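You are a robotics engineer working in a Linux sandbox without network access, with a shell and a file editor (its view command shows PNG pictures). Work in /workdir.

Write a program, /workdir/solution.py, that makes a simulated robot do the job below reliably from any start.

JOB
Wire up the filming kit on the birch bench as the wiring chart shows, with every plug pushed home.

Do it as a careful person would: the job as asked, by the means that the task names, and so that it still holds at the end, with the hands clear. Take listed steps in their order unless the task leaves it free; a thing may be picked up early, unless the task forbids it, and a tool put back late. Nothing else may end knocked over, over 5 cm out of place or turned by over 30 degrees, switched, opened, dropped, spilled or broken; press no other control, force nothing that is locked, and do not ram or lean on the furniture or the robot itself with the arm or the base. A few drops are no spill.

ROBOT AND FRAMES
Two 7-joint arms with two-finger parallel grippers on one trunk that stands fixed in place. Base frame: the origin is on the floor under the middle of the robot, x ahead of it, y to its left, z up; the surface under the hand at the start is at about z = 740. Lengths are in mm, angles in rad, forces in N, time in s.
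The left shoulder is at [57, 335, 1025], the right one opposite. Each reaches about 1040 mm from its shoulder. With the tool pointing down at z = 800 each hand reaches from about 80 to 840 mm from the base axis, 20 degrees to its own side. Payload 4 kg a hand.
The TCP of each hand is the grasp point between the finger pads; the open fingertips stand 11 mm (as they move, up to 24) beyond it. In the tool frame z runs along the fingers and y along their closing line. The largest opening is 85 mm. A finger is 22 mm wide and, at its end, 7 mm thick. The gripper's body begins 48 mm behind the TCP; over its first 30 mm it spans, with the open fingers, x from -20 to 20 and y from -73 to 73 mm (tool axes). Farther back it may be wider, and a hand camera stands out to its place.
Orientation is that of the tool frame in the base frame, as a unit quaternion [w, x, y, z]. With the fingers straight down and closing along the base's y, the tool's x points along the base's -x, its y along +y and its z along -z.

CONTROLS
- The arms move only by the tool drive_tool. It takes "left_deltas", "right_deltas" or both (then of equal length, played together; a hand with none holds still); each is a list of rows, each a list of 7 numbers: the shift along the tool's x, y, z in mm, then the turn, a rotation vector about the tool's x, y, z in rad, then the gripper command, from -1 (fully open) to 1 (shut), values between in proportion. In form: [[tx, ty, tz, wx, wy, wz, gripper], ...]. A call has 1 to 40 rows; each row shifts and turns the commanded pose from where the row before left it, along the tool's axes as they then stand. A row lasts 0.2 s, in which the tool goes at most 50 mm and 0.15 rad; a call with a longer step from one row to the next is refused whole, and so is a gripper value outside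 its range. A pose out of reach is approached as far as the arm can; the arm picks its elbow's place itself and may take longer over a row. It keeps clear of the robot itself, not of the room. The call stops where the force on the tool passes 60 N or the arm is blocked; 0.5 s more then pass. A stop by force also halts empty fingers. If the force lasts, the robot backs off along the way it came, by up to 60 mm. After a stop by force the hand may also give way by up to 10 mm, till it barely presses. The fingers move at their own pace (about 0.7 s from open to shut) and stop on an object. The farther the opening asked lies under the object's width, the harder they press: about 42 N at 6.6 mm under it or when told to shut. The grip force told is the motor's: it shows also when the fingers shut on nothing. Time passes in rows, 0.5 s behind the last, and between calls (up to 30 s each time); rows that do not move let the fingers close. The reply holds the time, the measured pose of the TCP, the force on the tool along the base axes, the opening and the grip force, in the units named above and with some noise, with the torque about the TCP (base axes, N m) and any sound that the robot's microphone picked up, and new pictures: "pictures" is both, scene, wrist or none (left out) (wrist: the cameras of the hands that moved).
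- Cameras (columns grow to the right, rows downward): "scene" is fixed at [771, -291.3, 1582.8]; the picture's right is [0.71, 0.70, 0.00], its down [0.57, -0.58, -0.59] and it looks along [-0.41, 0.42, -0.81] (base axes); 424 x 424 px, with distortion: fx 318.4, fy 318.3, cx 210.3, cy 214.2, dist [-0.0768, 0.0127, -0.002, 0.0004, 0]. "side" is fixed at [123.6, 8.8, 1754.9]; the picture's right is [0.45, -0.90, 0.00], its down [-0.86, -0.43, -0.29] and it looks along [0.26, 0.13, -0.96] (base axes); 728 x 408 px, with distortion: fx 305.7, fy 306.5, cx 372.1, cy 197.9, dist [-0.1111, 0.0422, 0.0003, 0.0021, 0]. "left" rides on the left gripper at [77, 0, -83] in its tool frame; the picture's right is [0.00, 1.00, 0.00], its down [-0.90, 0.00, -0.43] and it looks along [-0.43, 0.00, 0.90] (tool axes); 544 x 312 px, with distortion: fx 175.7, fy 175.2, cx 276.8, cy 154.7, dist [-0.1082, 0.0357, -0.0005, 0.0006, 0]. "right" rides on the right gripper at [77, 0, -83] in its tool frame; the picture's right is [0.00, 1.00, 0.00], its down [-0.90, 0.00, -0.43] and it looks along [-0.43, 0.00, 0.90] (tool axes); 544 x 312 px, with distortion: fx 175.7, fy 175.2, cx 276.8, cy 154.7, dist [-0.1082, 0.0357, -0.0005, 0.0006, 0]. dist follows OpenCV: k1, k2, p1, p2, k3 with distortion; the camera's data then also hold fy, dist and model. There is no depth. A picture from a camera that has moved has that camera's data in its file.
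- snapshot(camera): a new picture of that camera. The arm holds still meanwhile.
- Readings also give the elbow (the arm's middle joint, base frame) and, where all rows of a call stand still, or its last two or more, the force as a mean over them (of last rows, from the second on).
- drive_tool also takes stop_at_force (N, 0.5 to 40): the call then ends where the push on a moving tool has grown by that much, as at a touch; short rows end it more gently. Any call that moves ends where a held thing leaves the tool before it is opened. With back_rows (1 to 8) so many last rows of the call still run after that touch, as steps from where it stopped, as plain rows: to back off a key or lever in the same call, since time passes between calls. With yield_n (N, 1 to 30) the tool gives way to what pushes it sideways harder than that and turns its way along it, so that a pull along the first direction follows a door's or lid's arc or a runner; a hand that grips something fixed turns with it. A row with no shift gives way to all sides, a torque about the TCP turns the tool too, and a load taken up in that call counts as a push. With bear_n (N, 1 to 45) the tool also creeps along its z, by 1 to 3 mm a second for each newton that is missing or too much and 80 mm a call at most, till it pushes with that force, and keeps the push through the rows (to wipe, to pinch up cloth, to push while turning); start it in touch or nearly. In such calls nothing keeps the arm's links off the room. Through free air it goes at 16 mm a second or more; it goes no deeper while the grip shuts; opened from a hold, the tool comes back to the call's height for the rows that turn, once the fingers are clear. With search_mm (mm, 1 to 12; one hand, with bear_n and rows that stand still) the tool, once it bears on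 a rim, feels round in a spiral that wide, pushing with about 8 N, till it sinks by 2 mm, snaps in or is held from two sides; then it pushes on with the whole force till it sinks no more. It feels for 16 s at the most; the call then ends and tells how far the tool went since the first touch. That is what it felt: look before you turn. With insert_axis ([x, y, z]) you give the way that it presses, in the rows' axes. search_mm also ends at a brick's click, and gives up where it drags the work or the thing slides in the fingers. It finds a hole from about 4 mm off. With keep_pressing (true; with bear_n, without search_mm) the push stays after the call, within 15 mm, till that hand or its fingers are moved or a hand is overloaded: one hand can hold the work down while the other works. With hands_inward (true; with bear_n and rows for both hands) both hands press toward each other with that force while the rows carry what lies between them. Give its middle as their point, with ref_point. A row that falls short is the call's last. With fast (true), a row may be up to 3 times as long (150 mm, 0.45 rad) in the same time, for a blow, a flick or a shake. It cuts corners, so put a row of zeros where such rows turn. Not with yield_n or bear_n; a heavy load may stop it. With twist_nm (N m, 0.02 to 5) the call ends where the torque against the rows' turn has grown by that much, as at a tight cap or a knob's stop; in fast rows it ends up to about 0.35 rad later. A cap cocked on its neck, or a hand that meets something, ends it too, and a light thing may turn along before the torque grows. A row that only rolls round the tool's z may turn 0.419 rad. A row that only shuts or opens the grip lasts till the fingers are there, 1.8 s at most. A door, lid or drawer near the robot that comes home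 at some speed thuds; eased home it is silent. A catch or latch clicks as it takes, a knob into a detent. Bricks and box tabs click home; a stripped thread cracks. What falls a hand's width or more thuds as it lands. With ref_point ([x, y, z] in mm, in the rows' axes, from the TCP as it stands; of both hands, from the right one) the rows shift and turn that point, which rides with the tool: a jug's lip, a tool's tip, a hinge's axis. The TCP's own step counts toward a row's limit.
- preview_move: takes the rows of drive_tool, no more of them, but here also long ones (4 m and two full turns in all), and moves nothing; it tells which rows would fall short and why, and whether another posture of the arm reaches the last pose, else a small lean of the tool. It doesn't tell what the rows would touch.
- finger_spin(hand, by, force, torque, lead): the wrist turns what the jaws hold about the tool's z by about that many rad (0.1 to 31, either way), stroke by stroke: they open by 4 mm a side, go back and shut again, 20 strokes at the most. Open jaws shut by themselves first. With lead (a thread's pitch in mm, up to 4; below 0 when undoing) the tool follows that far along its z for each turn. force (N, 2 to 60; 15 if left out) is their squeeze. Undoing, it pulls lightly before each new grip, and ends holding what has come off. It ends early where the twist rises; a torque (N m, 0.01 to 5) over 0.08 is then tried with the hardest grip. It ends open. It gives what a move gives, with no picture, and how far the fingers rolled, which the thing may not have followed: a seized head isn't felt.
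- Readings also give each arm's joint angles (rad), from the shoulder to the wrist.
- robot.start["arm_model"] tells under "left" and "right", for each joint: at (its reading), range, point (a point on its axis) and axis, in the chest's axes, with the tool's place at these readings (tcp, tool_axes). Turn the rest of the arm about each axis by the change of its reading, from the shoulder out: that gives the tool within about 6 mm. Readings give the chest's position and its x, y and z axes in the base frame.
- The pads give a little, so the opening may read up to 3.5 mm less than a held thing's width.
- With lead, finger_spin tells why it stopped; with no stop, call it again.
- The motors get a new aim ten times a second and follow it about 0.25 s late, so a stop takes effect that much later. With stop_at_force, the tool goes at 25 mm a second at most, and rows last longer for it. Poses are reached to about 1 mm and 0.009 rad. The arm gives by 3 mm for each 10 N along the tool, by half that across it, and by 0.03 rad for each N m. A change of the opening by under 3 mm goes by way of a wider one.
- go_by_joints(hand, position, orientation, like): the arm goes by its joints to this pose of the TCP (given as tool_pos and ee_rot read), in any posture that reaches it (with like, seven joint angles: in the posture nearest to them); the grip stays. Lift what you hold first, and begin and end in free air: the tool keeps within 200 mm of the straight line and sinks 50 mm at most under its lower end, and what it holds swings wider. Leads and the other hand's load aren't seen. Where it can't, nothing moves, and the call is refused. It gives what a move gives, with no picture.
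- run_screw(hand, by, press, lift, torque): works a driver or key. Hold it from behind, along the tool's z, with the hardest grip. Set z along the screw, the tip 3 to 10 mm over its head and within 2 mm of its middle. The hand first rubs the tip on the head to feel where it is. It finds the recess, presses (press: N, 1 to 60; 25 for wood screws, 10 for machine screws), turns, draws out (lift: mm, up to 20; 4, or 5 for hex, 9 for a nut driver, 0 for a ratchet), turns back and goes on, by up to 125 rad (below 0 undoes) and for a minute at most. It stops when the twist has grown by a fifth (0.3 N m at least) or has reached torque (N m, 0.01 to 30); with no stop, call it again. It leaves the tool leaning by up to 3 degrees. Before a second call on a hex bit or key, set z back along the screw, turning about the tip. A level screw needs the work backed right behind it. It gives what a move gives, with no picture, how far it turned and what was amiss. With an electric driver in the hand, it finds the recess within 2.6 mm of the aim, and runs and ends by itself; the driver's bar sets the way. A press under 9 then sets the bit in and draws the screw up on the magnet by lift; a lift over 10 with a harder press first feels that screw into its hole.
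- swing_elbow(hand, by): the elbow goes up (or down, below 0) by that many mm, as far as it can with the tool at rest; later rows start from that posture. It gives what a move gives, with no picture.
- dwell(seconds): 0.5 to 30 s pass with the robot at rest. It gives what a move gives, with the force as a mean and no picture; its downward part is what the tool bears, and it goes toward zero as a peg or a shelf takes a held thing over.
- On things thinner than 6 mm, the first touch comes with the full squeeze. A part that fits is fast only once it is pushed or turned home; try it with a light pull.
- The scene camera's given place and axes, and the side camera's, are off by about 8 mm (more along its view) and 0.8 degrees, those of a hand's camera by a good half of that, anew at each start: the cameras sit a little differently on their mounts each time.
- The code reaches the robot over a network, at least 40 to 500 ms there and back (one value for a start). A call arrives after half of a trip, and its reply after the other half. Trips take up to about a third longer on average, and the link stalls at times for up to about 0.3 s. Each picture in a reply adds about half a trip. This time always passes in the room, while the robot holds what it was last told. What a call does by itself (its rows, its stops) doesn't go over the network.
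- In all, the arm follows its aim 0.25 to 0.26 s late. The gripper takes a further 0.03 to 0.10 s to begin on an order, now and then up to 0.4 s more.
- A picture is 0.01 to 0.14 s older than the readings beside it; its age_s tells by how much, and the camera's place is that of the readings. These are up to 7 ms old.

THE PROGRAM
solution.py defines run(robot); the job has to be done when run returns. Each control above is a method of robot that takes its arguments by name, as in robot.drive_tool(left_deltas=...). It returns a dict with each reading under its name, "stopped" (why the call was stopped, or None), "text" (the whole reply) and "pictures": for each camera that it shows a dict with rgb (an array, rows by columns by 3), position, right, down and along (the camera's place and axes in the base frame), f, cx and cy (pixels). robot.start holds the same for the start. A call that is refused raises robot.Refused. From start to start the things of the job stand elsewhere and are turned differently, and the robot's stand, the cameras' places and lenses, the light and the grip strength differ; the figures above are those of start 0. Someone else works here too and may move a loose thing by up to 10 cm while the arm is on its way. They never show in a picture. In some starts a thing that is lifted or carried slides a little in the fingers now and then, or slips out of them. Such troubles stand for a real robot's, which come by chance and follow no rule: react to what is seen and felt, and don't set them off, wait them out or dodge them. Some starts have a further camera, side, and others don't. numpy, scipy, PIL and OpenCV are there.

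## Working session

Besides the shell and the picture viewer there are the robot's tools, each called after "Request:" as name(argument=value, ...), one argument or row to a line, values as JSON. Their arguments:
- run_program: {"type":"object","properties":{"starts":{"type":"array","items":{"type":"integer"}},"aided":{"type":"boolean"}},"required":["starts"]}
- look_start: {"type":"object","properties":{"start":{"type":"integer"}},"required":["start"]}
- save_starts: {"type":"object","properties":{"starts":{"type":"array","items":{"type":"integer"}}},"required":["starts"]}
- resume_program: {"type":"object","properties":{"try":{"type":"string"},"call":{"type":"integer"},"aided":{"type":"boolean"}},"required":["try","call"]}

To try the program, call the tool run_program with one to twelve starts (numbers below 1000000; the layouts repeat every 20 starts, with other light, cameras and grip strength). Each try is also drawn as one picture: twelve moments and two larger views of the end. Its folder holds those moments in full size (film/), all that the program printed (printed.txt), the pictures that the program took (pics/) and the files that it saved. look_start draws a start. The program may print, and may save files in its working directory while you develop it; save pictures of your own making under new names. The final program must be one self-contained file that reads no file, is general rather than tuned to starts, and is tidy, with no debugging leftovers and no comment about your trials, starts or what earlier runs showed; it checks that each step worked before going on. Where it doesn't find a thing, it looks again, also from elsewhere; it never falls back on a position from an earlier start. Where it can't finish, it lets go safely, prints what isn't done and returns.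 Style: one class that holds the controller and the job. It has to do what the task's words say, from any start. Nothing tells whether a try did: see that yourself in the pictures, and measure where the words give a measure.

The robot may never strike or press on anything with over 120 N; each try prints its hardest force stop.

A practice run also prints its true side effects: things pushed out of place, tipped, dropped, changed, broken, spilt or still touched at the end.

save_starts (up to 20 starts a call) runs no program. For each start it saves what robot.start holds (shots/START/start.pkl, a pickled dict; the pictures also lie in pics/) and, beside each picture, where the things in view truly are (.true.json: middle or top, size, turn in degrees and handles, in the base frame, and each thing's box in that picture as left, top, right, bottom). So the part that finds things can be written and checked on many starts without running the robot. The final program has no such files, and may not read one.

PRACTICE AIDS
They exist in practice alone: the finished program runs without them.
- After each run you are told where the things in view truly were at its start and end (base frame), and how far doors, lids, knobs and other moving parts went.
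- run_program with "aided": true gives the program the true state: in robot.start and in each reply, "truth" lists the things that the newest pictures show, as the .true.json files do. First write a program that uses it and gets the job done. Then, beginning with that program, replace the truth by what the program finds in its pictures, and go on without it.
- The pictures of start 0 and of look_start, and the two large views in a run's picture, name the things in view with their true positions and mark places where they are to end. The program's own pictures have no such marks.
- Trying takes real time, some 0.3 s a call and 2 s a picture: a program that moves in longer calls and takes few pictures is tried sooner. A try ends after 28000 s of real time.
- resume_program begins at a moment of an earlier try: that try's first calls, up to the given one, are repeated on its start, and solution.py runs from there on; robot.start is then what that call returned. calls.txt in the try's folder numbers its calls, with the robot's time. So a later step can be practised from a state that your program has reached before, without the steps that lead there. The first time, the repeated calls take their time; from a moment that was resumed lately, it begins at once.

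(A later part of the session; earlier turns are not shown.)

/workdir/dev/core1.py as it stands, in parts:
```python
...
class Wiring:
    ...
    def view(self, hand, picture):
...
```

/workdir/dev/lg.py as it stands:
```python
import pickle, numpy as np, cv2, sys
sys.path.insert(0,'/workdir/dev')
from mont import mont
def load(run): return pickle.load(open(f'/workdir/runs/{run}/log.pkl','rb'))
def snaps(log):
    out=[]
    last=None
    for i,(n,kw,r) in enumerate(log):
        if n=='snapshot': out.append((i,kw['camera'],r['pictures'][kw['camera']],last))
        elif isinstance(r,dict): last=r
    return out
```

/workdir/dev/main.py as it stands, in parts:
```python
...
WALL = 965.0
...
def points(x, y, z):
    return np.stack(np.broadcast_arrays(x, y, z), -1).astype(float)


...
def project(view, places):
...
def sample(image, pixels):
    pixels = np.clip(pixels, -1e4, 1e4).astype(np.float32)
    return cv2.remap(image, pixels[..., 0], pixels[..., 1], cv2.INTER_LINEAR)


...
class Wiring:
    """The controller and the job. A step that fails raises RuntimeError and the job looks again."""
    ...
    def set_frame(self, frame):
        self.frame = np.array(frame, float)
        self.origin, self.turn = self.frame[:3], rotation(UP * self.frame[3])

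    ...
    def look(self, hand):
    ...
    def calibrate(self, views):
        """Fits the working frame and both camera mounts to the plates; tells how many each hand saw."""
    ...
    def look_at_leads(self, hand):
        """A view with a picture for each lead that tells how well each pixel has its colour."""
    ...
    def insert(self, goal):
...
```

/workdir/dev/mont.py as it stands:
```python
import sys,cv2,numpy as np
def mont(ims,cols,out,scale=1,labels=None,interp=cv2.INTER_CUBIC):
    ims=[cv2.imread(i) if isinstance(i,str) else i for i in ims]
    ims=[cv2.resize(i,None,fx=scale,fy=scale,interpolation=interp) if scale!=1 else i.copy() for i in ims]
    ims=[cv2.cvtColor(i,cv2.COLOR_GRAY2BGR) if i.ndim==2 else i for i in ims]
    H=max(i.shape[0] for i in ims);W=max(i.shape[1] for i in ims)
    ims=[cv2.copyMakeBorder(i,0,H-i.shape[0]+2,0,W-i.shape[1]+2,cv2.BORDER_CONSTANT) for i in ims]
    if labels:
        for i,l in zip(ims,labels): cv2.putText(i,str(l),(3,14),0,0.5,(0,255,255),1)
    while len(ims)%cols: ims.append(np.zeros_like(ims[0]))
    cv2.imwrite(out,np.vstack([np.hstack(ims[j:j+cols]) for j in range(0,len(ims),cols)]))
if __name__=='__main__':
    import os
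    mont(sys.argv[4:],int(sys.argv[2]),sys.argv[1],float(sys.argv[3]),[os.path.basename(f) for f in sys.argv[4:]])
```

View /workdir/v/inhand26.png

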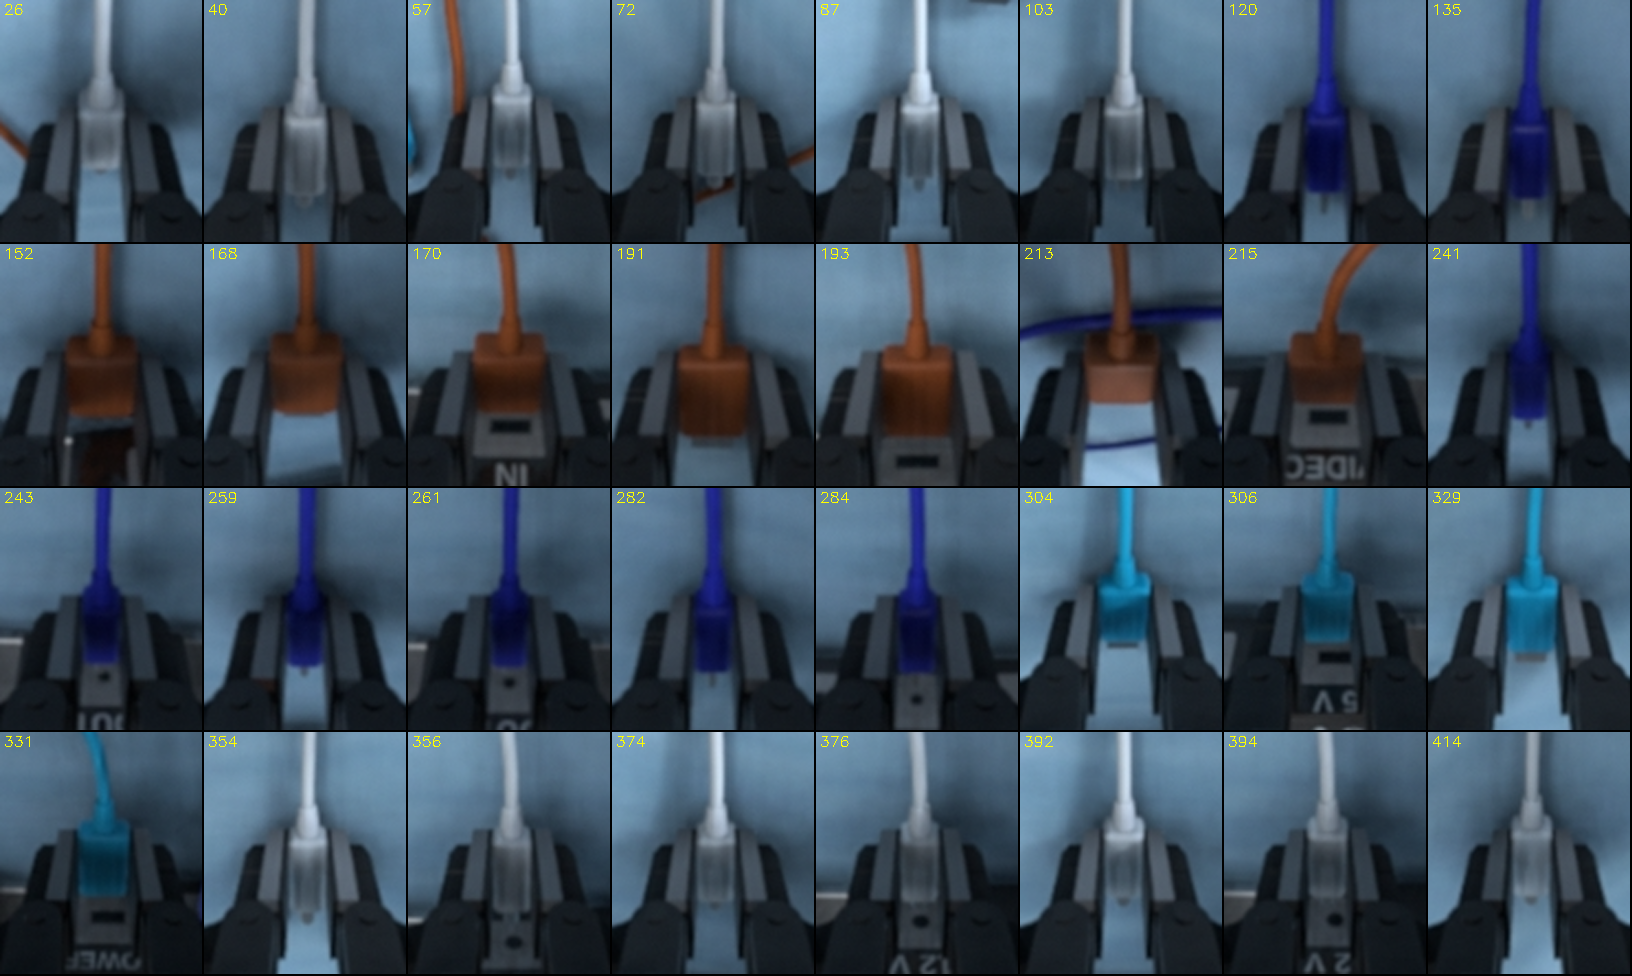

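```bash
cd /workdir && sed -i 's/^def snaps/def bgr(p): return np.ascontiguousarray(np.array(p["rgb"])[...,::-1])\ndef snaps/' dev/lg.py; grep -n -B6 "SETBACK the left" runs/011_start27/log.txt | cut -c1-330 | head -24; grep -n -B6 "SETBACK the left" runs/011_start40/log.txt | cut -c1-330 | head -16; for s in 26 27 29 40; do echo; grep -E "push|SETBACK" runs/011_start$s/log.txt | cut -c1-60 | sed 's/^\[[0-9]* [0-9]*s\]//' | tr '\n' ';' | cut -c1-1500; done
```

```text
148-[251 401s] choose_move ((1 21) <red -21.0,614.0 -30d score=0.93> <red -85.0,755.0 0d>) 
149-[251 401s] choose_arm (left {lean=0.00 offset=[-3.0, 0.0, 19.2]} [0.56, 0.22, 0.89, 1.77, -0.18, 1.24, -2.24]) 
150-[253 421s]     go_by_joints {'hand': 'left'} []
151-[255 423s] find_close <red -21.5,613.4 -29d score=0.99 misfit=0.06> 
152-[255 423s] fit_fingers ({lean=0.00 offset=[-3.0, 0.0, 19.2]} 26.00) 
153-[256 425s]     drive_tool {} ['stops so far: 1, the hardest at 64 N', 'stopped in row 4 (left hand): the force on the tool passed its limit at 64 N (the readings are from after the stop); the commanded pose is now the measured one']
154:[256 425s] SETBACK the left hand was stopped: stopped in row 4 (left hand): the force on the tool passed its limit at 64 N (the readings are from after the stop); the commanded pose is now the measured one
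--
164-[263 451s]     drive_tool {} ['stops so far: 1, the hardest at 64 N']
165-[264 466s]     go_by_joints {'hand': 'left'} ['stops so far: 1, the hardest at 64 N']
166-[265 467s]     drive_tool {} ['stops so far: 1, the hardest at 64 N']
167-[266 467s] find_close <red -21.6,613.1 -29d score=0.99 misfit=0.06> 
168-[266 467s] fit_fingers ({lean=0.00 offset=[-3.0, 0.0, 19.2]} 26.00) 
169-[267 469s]     drive_tool {} ['stops so far: 2, the hardest at 68 N', 'stopped in row 4 (left hand): the force on the tool passed its limit at 68 N (the readings are from after the stop); the commanded pose is now the measured one']
170:[267 469s] SETBACK the left hand was stopped: stopped in row 4 (left hand): the force on the tool passed its limit at 68 N (the readings are from after the stop); the commanded pose is now the measured one
48-[99 210s] choose_task (red None) 
49-[99 210s] choose_move ((1 28) <red -16.5,503.0 30d score=0.94> <red -15.0,379.3 0d camera MIC>) 
50-[99 210s] choose_arm (left {lean=0.00 offset=[-3.0, 0.0, 19.2]} None) 
51-[102 219s] find_close <red -16.4,503.0 28d score=0.99 misfit=0.07> 
52-[102 219s] fit_fingers ({lean=0.00 offset=[-9.0, 0.0, 19.2]} 26.00) 
53-[103 222s]     drive_tool {} ['stops so far: 1, the hardest at 70 N', 'stopped in row 4 (left hand): the force on the tool passed its limit at 70 N (the readings are from after the stop); the commanded pose is now the measured one']
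54:[103 222s] SETBACK the left hand was stopped: stopped in row 4 (left hand): the force on the tool passed its limit at 70 N (the readings are from after the stop); the commanded pose is now the measured one
--
100-[138 284s] choose_arm (left {lean=0.00 offset=[-3.0, 0.0, 19.2]} None) 
101-[139 291s]     drive_tool {} ['stops so far: 1, the hardest at 70 N']
102-[140 293s]     drive_tool {} ['stops so far: 1, the hardest at 70 N']
103-[141 293s] find_close <red -12.3,487.1 42d score=0.96 misfit=0.10> 
104-[141 293s] fit_fingers ({lean=0.00 offset=[-9.0, 0.0, 19.2]} 20.00) 
105-[142 296s]     drive_tool {} ['stops so far: 2, the hardest at 71 N', 'stopped in row 4 (left hand): the force on the tool passed its limit at 71 N (the readings are from after the stop); the commanded pose is now the measured one']
106:[142 296s] SETBACK the left hand was stopped: stopped in row 4 (left hand): the force on the tool passed its limit at 71 N (the readings are from after the stop); the commanded pose is now the measured one
--

 SETBACK the blue plug has slid in the fingers; push (True -0.55) ; push (False -3.15) ; push (True -5.12) ; push (False -6.72) ; SETBACK the red plug has slid in the fingers; push (True 1.06) ; push (False -0.74) ; push (True 1.42) ; push (False -0.68) ; push (True -1.26) ; push (False -3.56) ; push (True -0.79) ; push (False -3.59) ; SETBACK the white plug has slid in the fingers; SETBACK the white plug has slid in the fingers; push (True -1.81) ; push (False -4.41) ; SETBACK the white plug has slid in the fingers; push (True -0.53) ; push (False -2.83) ;

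 SETBACK the white plug has slid in the fingers; SETBACK the white plug has slid in the fingers; SETBACK the white plug has slid in the fingers; SETBACK the white plug has slid in the fingers; SETBACK the white plug has slid in the fingers; SETBACK the white plug has slid in the fingers; push (True -0.67) ; push (False -1.07) ; push (True 1.11) ; push (False 0.61) ; SETBACK the left hand was stopped: stopped in row; SETBACK the left hand was stopped: stopped in row;

 push (True -1.72) ; push (False -2.12) ; push (True -1.57) ; push (False -2.37) ; push (True -0.44) ; push (False -1.04) ; push (True -1.15) ; push (False -1.65) ; SETBACK the white plug has slid in the fingers; push (True 0.17) ; push (False -0.53) ; SETBACK the white plug has slid in the fingers; push (True -0.35) ; push (False -1.05) ; push (True 0.18) ; push (False -0.62) ; push (True -0.32) ; push (False -1.41) ;

 SETBACK the left hand was stopped: stopped in row; push (True 0.82) ; push (False -0.68) ; SETBACK the left hand was stopped: stopped in row; SETBACK the left hand was stopped: stopped in row; SETBACK the left hand was stopped: stopped in row; SETBACK the left hand was stopped: stopped in row; SETBACK the left hand was stopped: stopped in row; SETBACK the left hand was stopped: stopped in row; SETBACK the left hand was stopped: stopped in row; SETBACK the left hand was stopped: stopped in row; SETBACK the left hand was stopped: stopped in row; SETBACK the left hand was stopped: stopped in row; SETBACK the left hand was stopped: stopped in row; SETBACK the left hand was stopped: stopped in row; SETBACK the left hand was stopped: stopped in row; SETBACK the left hand was stopped: stopped in row; SETBACK the left hand was stopped: stopped in row; SETBACK the left hand was stopped: stopped in row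; SETBACK the left hand was stopped: stopped in row; SETBACK the left hand was stopped: stopped in row; SETBACK the left hand was stopped: stopped in row; SETBACK the left hand was stopped: stopped in row;
```

```bash
cd /workdir && cat > /tmp/a.py <<'E'
import sys; sys.path.insert(0,'/workdir/dev')
from lg import *
ims=[]
for run,k in (('011_start27',255),('011_start40',102)):
    log=load(run)
    for i in (k-1,k+1):
        r=log[i][2]; print(run,i,r['left_tool_pos'],r['left_ee_rot'],r['left_ft_force'],r['left_wrist_torque'],r['left_opening'])
    print(np.round(log[k+1][1]['left_deltas'],2).tolist())
    ims.append(bgr(log[k][2]['pictures']['left']))
mont(ims,1,'/workdir/v/stop.png',2.2)
E
python3 /tmp/a.py; grep calibrate runs/011_start27/log.txt runs/011_start40/log.txt | cut -c1-120; ls shots/7 shots/7/pics; cat shots/7/pics/*scene.true.json | head -c 3500
```

```text
011_start27 254 [539.6, 390.7, 819.6] [-0.004, 0.26, 0.966, -0.001] [-0.7, 0.4, -0.7] [0.0, -0.05, 0.0] 85.1
011_start27 256 [550.5, 405.0, 817.9] [0.031, 0.233, 0.971, 0.03] [0.4, -1.9, 2.4] [0.01, -0.07, -0.04] 28.5
[[-0.69, -0.2, 9.6, -0.0, -0.0, -0.01, 0.4], [-0.65, -0.23, 9.6, -0.0, -0.0, -0.01, 0.4], [0.0, 0.0, 10.0, -0.0, -0.0, -0.0, 0.4], [0.0, 0.0, 10.0, 0.0, 0.0, 0.0, 0.4]]
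011_start40 101 [499.0, 326.5, 819.5] [-0.003, -0.26, 0.966, -0.001] [0.4, 0.6, 0.5] [0.0, -0.02, 0.0] 85.3
011_start40 103 [505.1, 312.7, 816.6] [0.03, -0.233, 0.972, -0.027] [1.0, 0.4, -0.3] [0.06, 0.05, 0.02] 44.3
[[4.03, 0.32, 9.7, -0.0, -0.0, 0.02, 0.4], [4.07, 0.23, 9.68, -0.0, -0.0, 0.02, 0.4], [0.0, 0.0, 10.0, 0.0, 0.0, -0.0, 0.4], [0.0, 0.0, 10.0, 0.0, 0.0, 0.0, 0.4]]
runs/011_start27/log.txt:[4 6s] calibrate (10 8) [560.16, -225.32, 740.02, -0.01][-4.95, -5.48, 0.77, 0.34, -0.17, 0.35]
runs/011_start27/log.txt:[13 16s] calibrate (27 21) [565.22, -225.11, 740.19, 0.0][-6.83, -3.34, 0.98, 0.76, 0.41, -0.46
runs/011_start40/log.txt:[5 23s] calibrate (10 7) [516.09, -176.34, 739.99, -0.01][-0.42, 2.55, -1.39, -0.15, 0.33, 0.32
runs/011_start40/log.txt:[14 38s] calibrate (25 21) [515.59, -175.91, 739.96, -0.0][-1.28, -0.85, -3.17, -0.64, 0.76, -0
shots/7:
pics
start.pkl

shots/7/pics:
000_left.json
000_left.png
000_left.true.json
000_right.json
000_right.png
000_right.true.json
000_scene.json
000_scene.png
000_scene.true.json
000_side.json
000_side.png
000_side.true.json
{"time_s": 0.0, "things": [{"name": "red lead", "centre": [416.0, 393.0, 743.0], "corners": [[347.0, 393.0, 742.0], [470.0, 301.0, 746.0], [523.0, 399.0, 746.0], [384.0, 452.0, 742.0]], "top_z": 746.0, "box": [180, 179, 228, 199]}, {"name": "red plug", "centre": [545.0, 387.0, 746.0], "size": [12.0, 12.0, 54.0], "yaw": -118.0, "tilt": 90, "foot_top_z": [740.0, 752.0], "box": [228, 183, 242, 188]}, {"name": "red plug", "centre": [492.0, 289.0, 746.0], "size": [12.0, 12.0, 54.0], "yaw": -118.0, "tilt": 90, "foot_top_z": [740.0, 752.0], "box": [216, 197, 232, 203]}, {"name": "white lead", "centre": [400.0, 190.0, 743.0], "corners": [[353.0, 234.0, 742.0], [344.0, 152.0, 742.0], [492.0, 135.0, 746.0], [490.0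, 247.0, 746.0]], "top_z": 746.0, "box": [177, 206, 231, 231]}, {"name": "white plug", "centre": [513.0, 248.0, 746.0], "size": [13.0, 12.0, 50.0], "yaw": -89.0, "tilt": 90, "foot_top_z": [740.0, 752.0], "box": [225, 204, 240, 209]}, {"name": "white plug", "centre": [515.0, 136.0, 746.0], "size": [13.0, 12.0, 50.0], "yaw": -89.0, "tilt": 90, "foot_top_z": [740.0, 752.0], "box": [231, 223, 247, 229]}, {"name": "blue lead", "centre": [345.0, 13.0, 743.0], "corners": [[281.0, -4.0, 742.0], [421.0, -63.0, 746.0], [446.0, 47.0, 746.0], [297.0, 60.0, 742.0]], "top_z": 746.0, "box": [157, 244, 219, 274]}, {"name": "blue plug", "centre": [468.0, 41.0, 746.0], "size": [21.0, 12.0, 49.0], "yaw": -103.0, "tilt": 90, "foot_top_z": [740.0, 752.0], "box": [219, 243, 236, 251]}, {"name": "blue plug", "centre": [443.0, -68.0, 746.0], "size": [21.0, 12.0, 49.0], "yaw": -103.0, "tilt": 90, "foot_top_z": [740.0, 752.0], "box": [215, 270, 234, 279]}, {"name": "yellow lead", "centre": [363.0, -177.0, 742.0], "corners": [[299.0, -201.0, 742.0], [446.0, -245.0, 745.0], [461.0, -134.0, 745.0], [312.0, -134.0, 742.0]], "top_z": 745.0, "box": [164, 291, 236, 334]}, {"name": "yellow plug", "centre": [483.0, -137.0, 745.0], "size": [17.0, 10.0, 49.0], "yaw": -98.0, "tilt": 90, "foot_top_z": [740.0, 750.0], "box": [235, 290, 255, 298]}, {"name": "yellow plug", "centre": [468.0, -248.0, 745.0], "size": [17.0, 10.0, 49.0], "yaw": -98.0, "tilt": 90, "foot_top_z": [740.0, 750.0], "box": [236, 329, 259, 338]}, {"name": "wiring chart", "centre": [832.0, 101.0, 978.0], "size": [420.0, 193.0, 265.0], "yaw": -91.0, "tilt": 0, "foot_top_z": [845.0, 1110.0], "box": [296, 86, 433, 247]}]}
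```

View /workdir/v/stop.png

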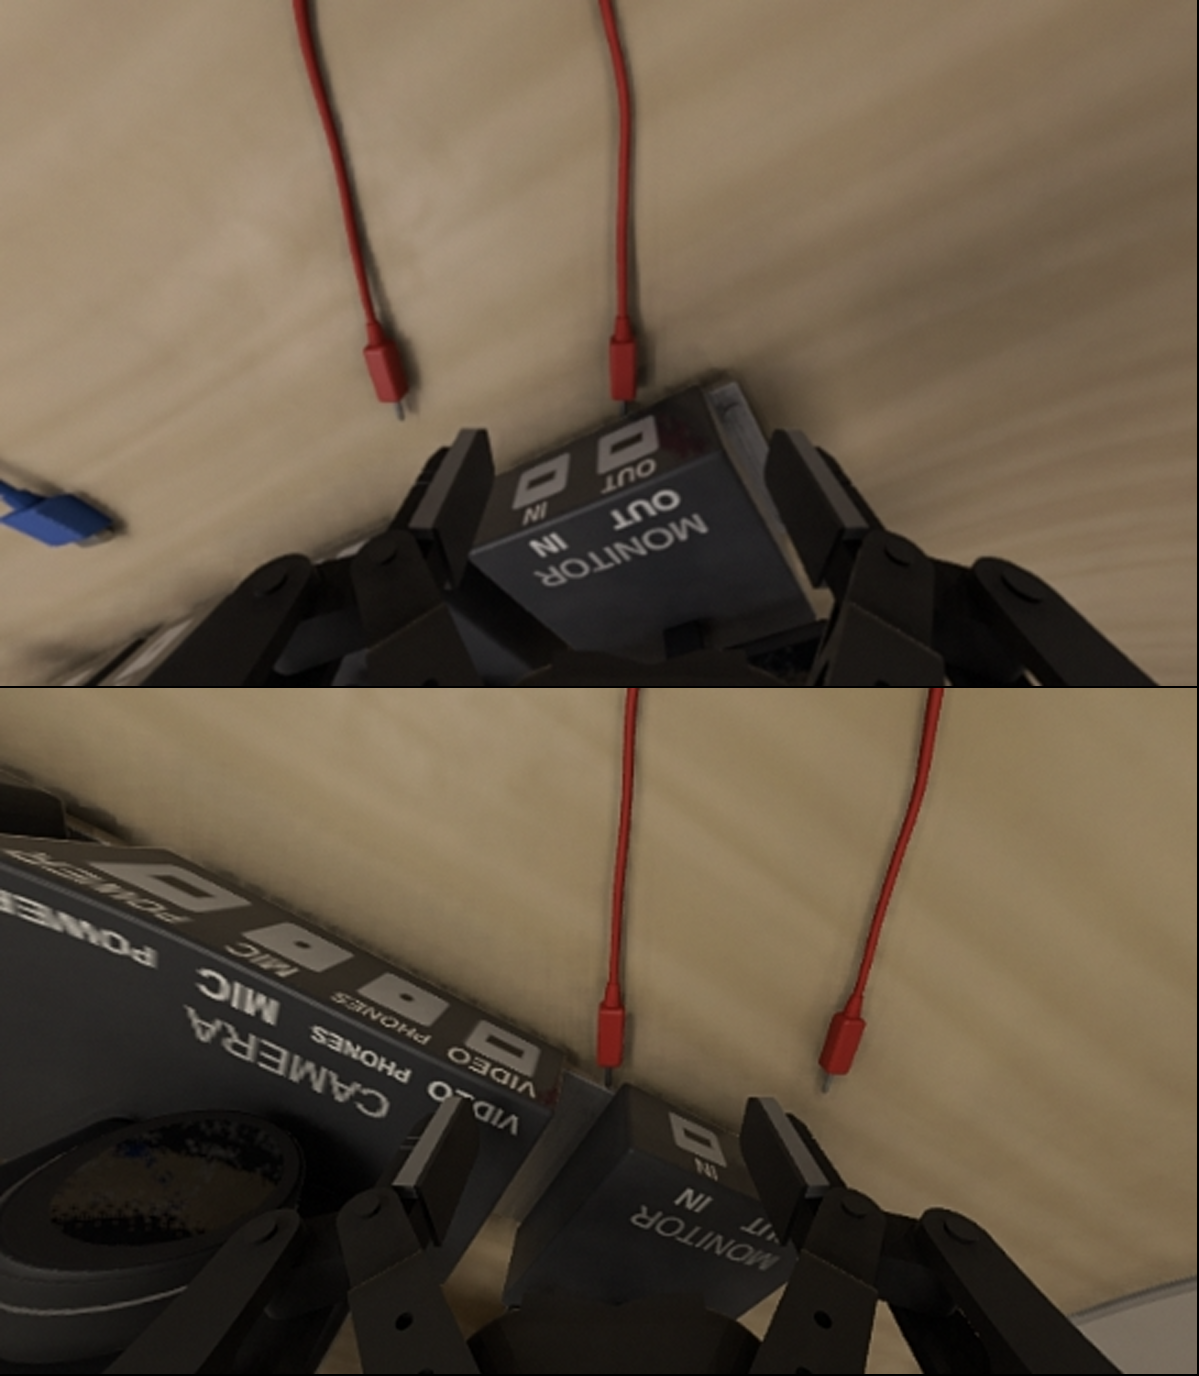

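```bash
cd /workdir && grep -nE "bridging|find_layers|choose_task" runs/011_start*/log.txt | cut -c1-120 | grep -v "bridging 0.00" | head -50; cat dev/t2.py | head -60; cat dev/t3.py
```

```text
runs/011_start26/log.txt:6:[18 44s] find_layers set() 
runs/011_start26/log.txt:7:[18 44s] choose_task (white (-180 -55)) 
runs/011_start26/log.txt:50:[110 194s] find_layers set() 
runs/011_start26/log.txt:51:[110 194s] choose_task (red (280 410)) 
runs/011_start26/log.txt:66:[142 243s] find_layers set() 
runs/011_start26/log.txt:67:[142 243s] choose_task (blue None) 
runs/011_start26/log.txt:84:[181 306s] bridging 1.56 
runs/011_start26/log.txt:85:[181 306s] bridging 6.33 
runs/011_start26/log.txt:88:[183 307s] find_layers {('blue', 'red')} 
runs/011_start26/log.txt:89:[183 307s] choose_task (blue None) 
runs/011_start26/log.txt:116:[232 404s] find_layers set() 
runs/011_start26/log.txt:117:[232 404s] choose_task (red None) 
runs/011_start26/log.txt:127:[251 433s] find_layers set() 
runs/011_start26/log.txt:128:[251 433s] choose_task (red None) 
runs/011_start26/log.txt:151:[294 499s] find_layers set() 
runs/011_start26/log.txt:152:[294 499s] choose_task (yellow None) 
runs/011_start26/log.txt:177:[345 604s] find_layers set() 
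runs/011_start26/log.txt:178:[345 604s] choose_task (white None) 
runs/011_start26/log.txt:189:[364 633s] find_layers set() 
runs/011_start26/log.txt:190:[364 633s] choose_task (white None) 
runs/011_start26/log.txt:200:[384 662s] find_layers set() 
runs/011_start26/log.txt:201:[384 662s] choose_task (white None) 
runs/011_start26/log.txt:222:[424 725s] choose_task (white None) 
runs/011_start27/log.txt:7:[19 25s] find_layers set() 
runs/011_start27/log.txt:8:[19 25s] choose_task (yellow (-180 -55)) 
runs/011_start27/log.txt:28:[52 88s] find_layers set() 
runs/011_start27/log.txt:29:[52 88s] choose_task (white None) 
runs/011_start27/log.txt:49:[89 155s] bridging 23.17 
runs/011_start27/log.txt:51:[89 155s] find_layers {('white', 'blue')} 
runs/011_start27/log.txt:52:[89 155s] choose_task (white None) 
runs/011_start27/log.txt:62:[112 190s] bridging 21.58 
runs/011_start27/log.txt:64:[112 190s] find_layers {('white', 'blue')} 
runs/011_start27/log.txt:65:[112 190s] choose_task (white None) 
runs/011_start27/log.txt:77:[136 228s] bridging 23.77 
runs/011_start27/log.txt:79:[136 228s] find_layers {('white', 'blue')} 
runs/011_start27/log.txt:80:[136 228s] choose_task (white None) 
runs/011_start27/log.txt:91:[158 259s] bridging 18.81 
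runs/011_start27/log.txt:93:[158 259s] find_layers {('white', 'blue')} 
runs/011_start27/log.txt:94:[158 259s] choose_task (white None) 
runs/011_start27/log.txt:106:[183 299s] bridging 26.25 
runs/011_start27/log.txt:108:[183 299s] find_layers {('white', 'blue')} 
runs/011_start27/log.txt:109:[183 299s] choose_task (white None) 
runs/011_start27/log.txt:119:[204 334s] bridging 22.48 
runs/011_start27/log.txt:121:[204 334s] find_layers {('white', 'blue')} 
runs/011_start27/log.txt:122:[204 334s] choose_task (white None) 
runs/011_start27/log.txt:146:[251 401s] find_layers set() 
runs/011_start27/log.txt:147:[251 401s] choose_task (red (635 770)) 
runs/011_start27/log.txt:160:[262 446s] find_layers set() 
runs/011_start27/log.txt:161:[262 446s] choose_task (red (635 770)) 
runs/011_start27/log.txt:176:[273 490s] find_layers set() 
import sys,pickle,time; sys.path.insert(0,'dev')
from main import *; from mont import mont
import glob
RAIL={1:(565,-325),2:(665,-325),3:(715,-225),4:(515,-325),5:(515,-375),6:(715,-325),7:(565,-225),8:(665,-325),9:(615,-325),10:(615,-375),11:(715,-325),12:(665,-225),13:(665,-175),14:(615,-325),15:(565,-225),16:(615,-375),17:(615,-375),18:(565,-375),19:(515,-275),20:(515,-175)}
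exec(open('dev/tail.py').read())
class Fake:
    def __init__(s,i):
        s.start=pickle.load(open(f'shots/{i%20}/start.pkl','rb')); s.log=pickle.load(open(glob.glob(f'runs/00[789]_start{i}/log.pkl')[0],'rb')); s.k=0
    def snapshot(s,camera): return {'pictures':{camera:s.log[s.k]['picture']}}
def setup(i):
    f=Fake(i); w=Wiring(f); views=[]
    for f.k in range(10): views.append(w.look(f.log[f.k]['hand']))
    return f,w,views
if __name__=='__main__':
  D=pickle.load(open('dev/ds.pkl','rb'))
  for i in map(int,sys.argv[1:]):
    f,w,views=setup(i); w.set_frame(D[i]['rail']); w.mounts=D[i]['mount']
    vs=[]
    t=time.time()
    for f.k in (6,7): vs.append(w.look_at_leads(f.log[f.k]['hand']))
    w.read_views(vs); t=time.time()-t
    third={l:max([0]+[p.score for v in vs for p in w.find_loose(l,w.map_leads(v,MAP_X,MAP_Y)[0][l],MAP_X,MAP_Y) if not any(covers(q,p.centre) for q in w.plugs[l])]) for l in CHART}
    print(i,round(t,1),[[round(float(p.score),2) for p in ps] for ps in w.plugs.values()],[round(float(v),2) for v in third.values()],{a+'>'+b:(round(w.bridging(*[cv2.resize(w.maps[c],None,fx=1.5,fy=1.5) for c in (a,b)]),1)) for a in CHART for b in CHART if a!=b and ((cv2.dilate(w.maps[a],np.ones((7,7)))>.4)&(w.maps[b]>.4)).any()})
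import sys; sys.path.insert(0,'dev')
from t2 import *
def show(maps): return (np.dstack(list(maps.values()))@np.array([[0,0,255],[255,255,255],[255,80,0],[0,255,255]])+20).clip(0,255).astype(np.uint8)
if __name__=='__main__':
  D=pickle.load(open('dev/ds.pkl','rb'))
  ims=[];L=list(map(int,sys.argv[1:]))
  for i in L:
    f,w,views=setup(i); w.set_frame(D[i]['rail']); w.mounts=D[i]['mount']
    vs=[]
    for f.k in (6,7): vs.append(w.look_at_leads(f.log[f.k]['hand']))
    w.read_views(vs)
    ims.append(cv2.resize(show(w.maps)[300:80:-1,600:160:-1].copy(),None,fx=1.3,fy=1.3))
  mont(ims,3,'v/a.png',1,L)
```

```bash
cd /workdir && cat >> dev/lg.py <<'E'
import importlib
import main
from main import *
class Replay:
    class Refused(Exception): pass
    def __init__(s,log): s.log=log; s.start=log[0][2]; s.k=1
    def snapshot(s,camera): r=s.log[s.k][2]; s.k+=1; return r
def wiring(run):
    log=load(run); rb=Replay(log); w=Wiring(rb)
    ks=[i for i,(n,_,_) in enumerate(log) if n=='snapshot']
    views=[]
    for k in ks[:8]:
        rb.k=k; views.append(w.look(log[k][1]['camera']))
    for _,fr in sorted(map(w.match_row,views[:2]),key=lambda m:-m[0]):
        w.set_frame(fr)
        if max(w.calibrate(views[:2]))>=8: break
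    w.calibrate(views); w.wall=WALL
    def at(k):
        rb.k=k; return w.look_at_leads(log[k][1]['camera'])
    at(ks[8]); at(ks[9])
    w.at=at; w.log=log; w.ks=ks
    return w
def show(maps): return (np.dstack(list(maps.values()))@np.array([[0,0,255],[255,255,255],[255,80,0],[0,255,255]])+20).clip(0,255).astype(np.uint8)
def ortho(view,x0,x1,y0,y1,step=1.0,z=4.0):
    x,y=np.mgrid[x1:x0:-step,y1:y0:-step]
    return sample(view.rgb,project(view,points(x,y,z)))[...,::-1].clip(0,255).astype(np.uint8)
E
grep -nE "bridging|find_layers|choose_task" runs/011_start40/log.txt runs/011_start29/log.txt | cut -c1-120 | grep -v "bridging 0.00" | head -12
cat > /tmp/a.py <<'E'
import sys; sys.path.insert(0,'/workdir/dev')
from lg import *
w=wiring('011_start40')
print(w.ks[8:16])
ims=[]
for k in w.ks[10:11]:
    v=w.at(k); print(v.place)
    ims+= [v.rgb[...,::-1].astype(np.uint8), show(v.colours)]
mont([i[20:200,130:420] for i in ims],1,'/workdir/v/a.png',4)
E
python3 /tmp/a.py
```

```text
runs/011_start40/log.txt:6:[20 52s] bridging 5.55 
runs/011_start40/log.txt:7:[20 52s] bridging 3.76 
runs/011_start40/log.txt:8:[20 52s] find_layers {('white', 'blue')} 
runs/011_start40/log.txt:9:[20 52s] choose_task (white (-180 -55)) 
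runs/011_start40/log.txt:41:[95 205s] bridging 15.38 
runs/011_start40/log.txt:42:[95 205s] bridging 10.66 
runs/011_start40/log.txt:43:[97 207s] bridging 13.17 
runs/011_start40/log.txt:44:[97 207s] bridging 0.29 
runs/011_start40/log.txt:45:[99 210s] bridging 12.71 
runs/011_start40/log.txt:47:[99 210s] find_layers {('white', 'yellow'), ('blue', 'yellow'), ('white', 'blue')} 
runs/011_start40/log.txt:48:[99 210s] choose_task (red None) 
runs/011_start40/log.txt:60:[110 233s] bridging 17.03 
[16, 17, 20, 22, 29, 35, 36, 39]
[-301.11877766  248.49015888  192.13200448]
```

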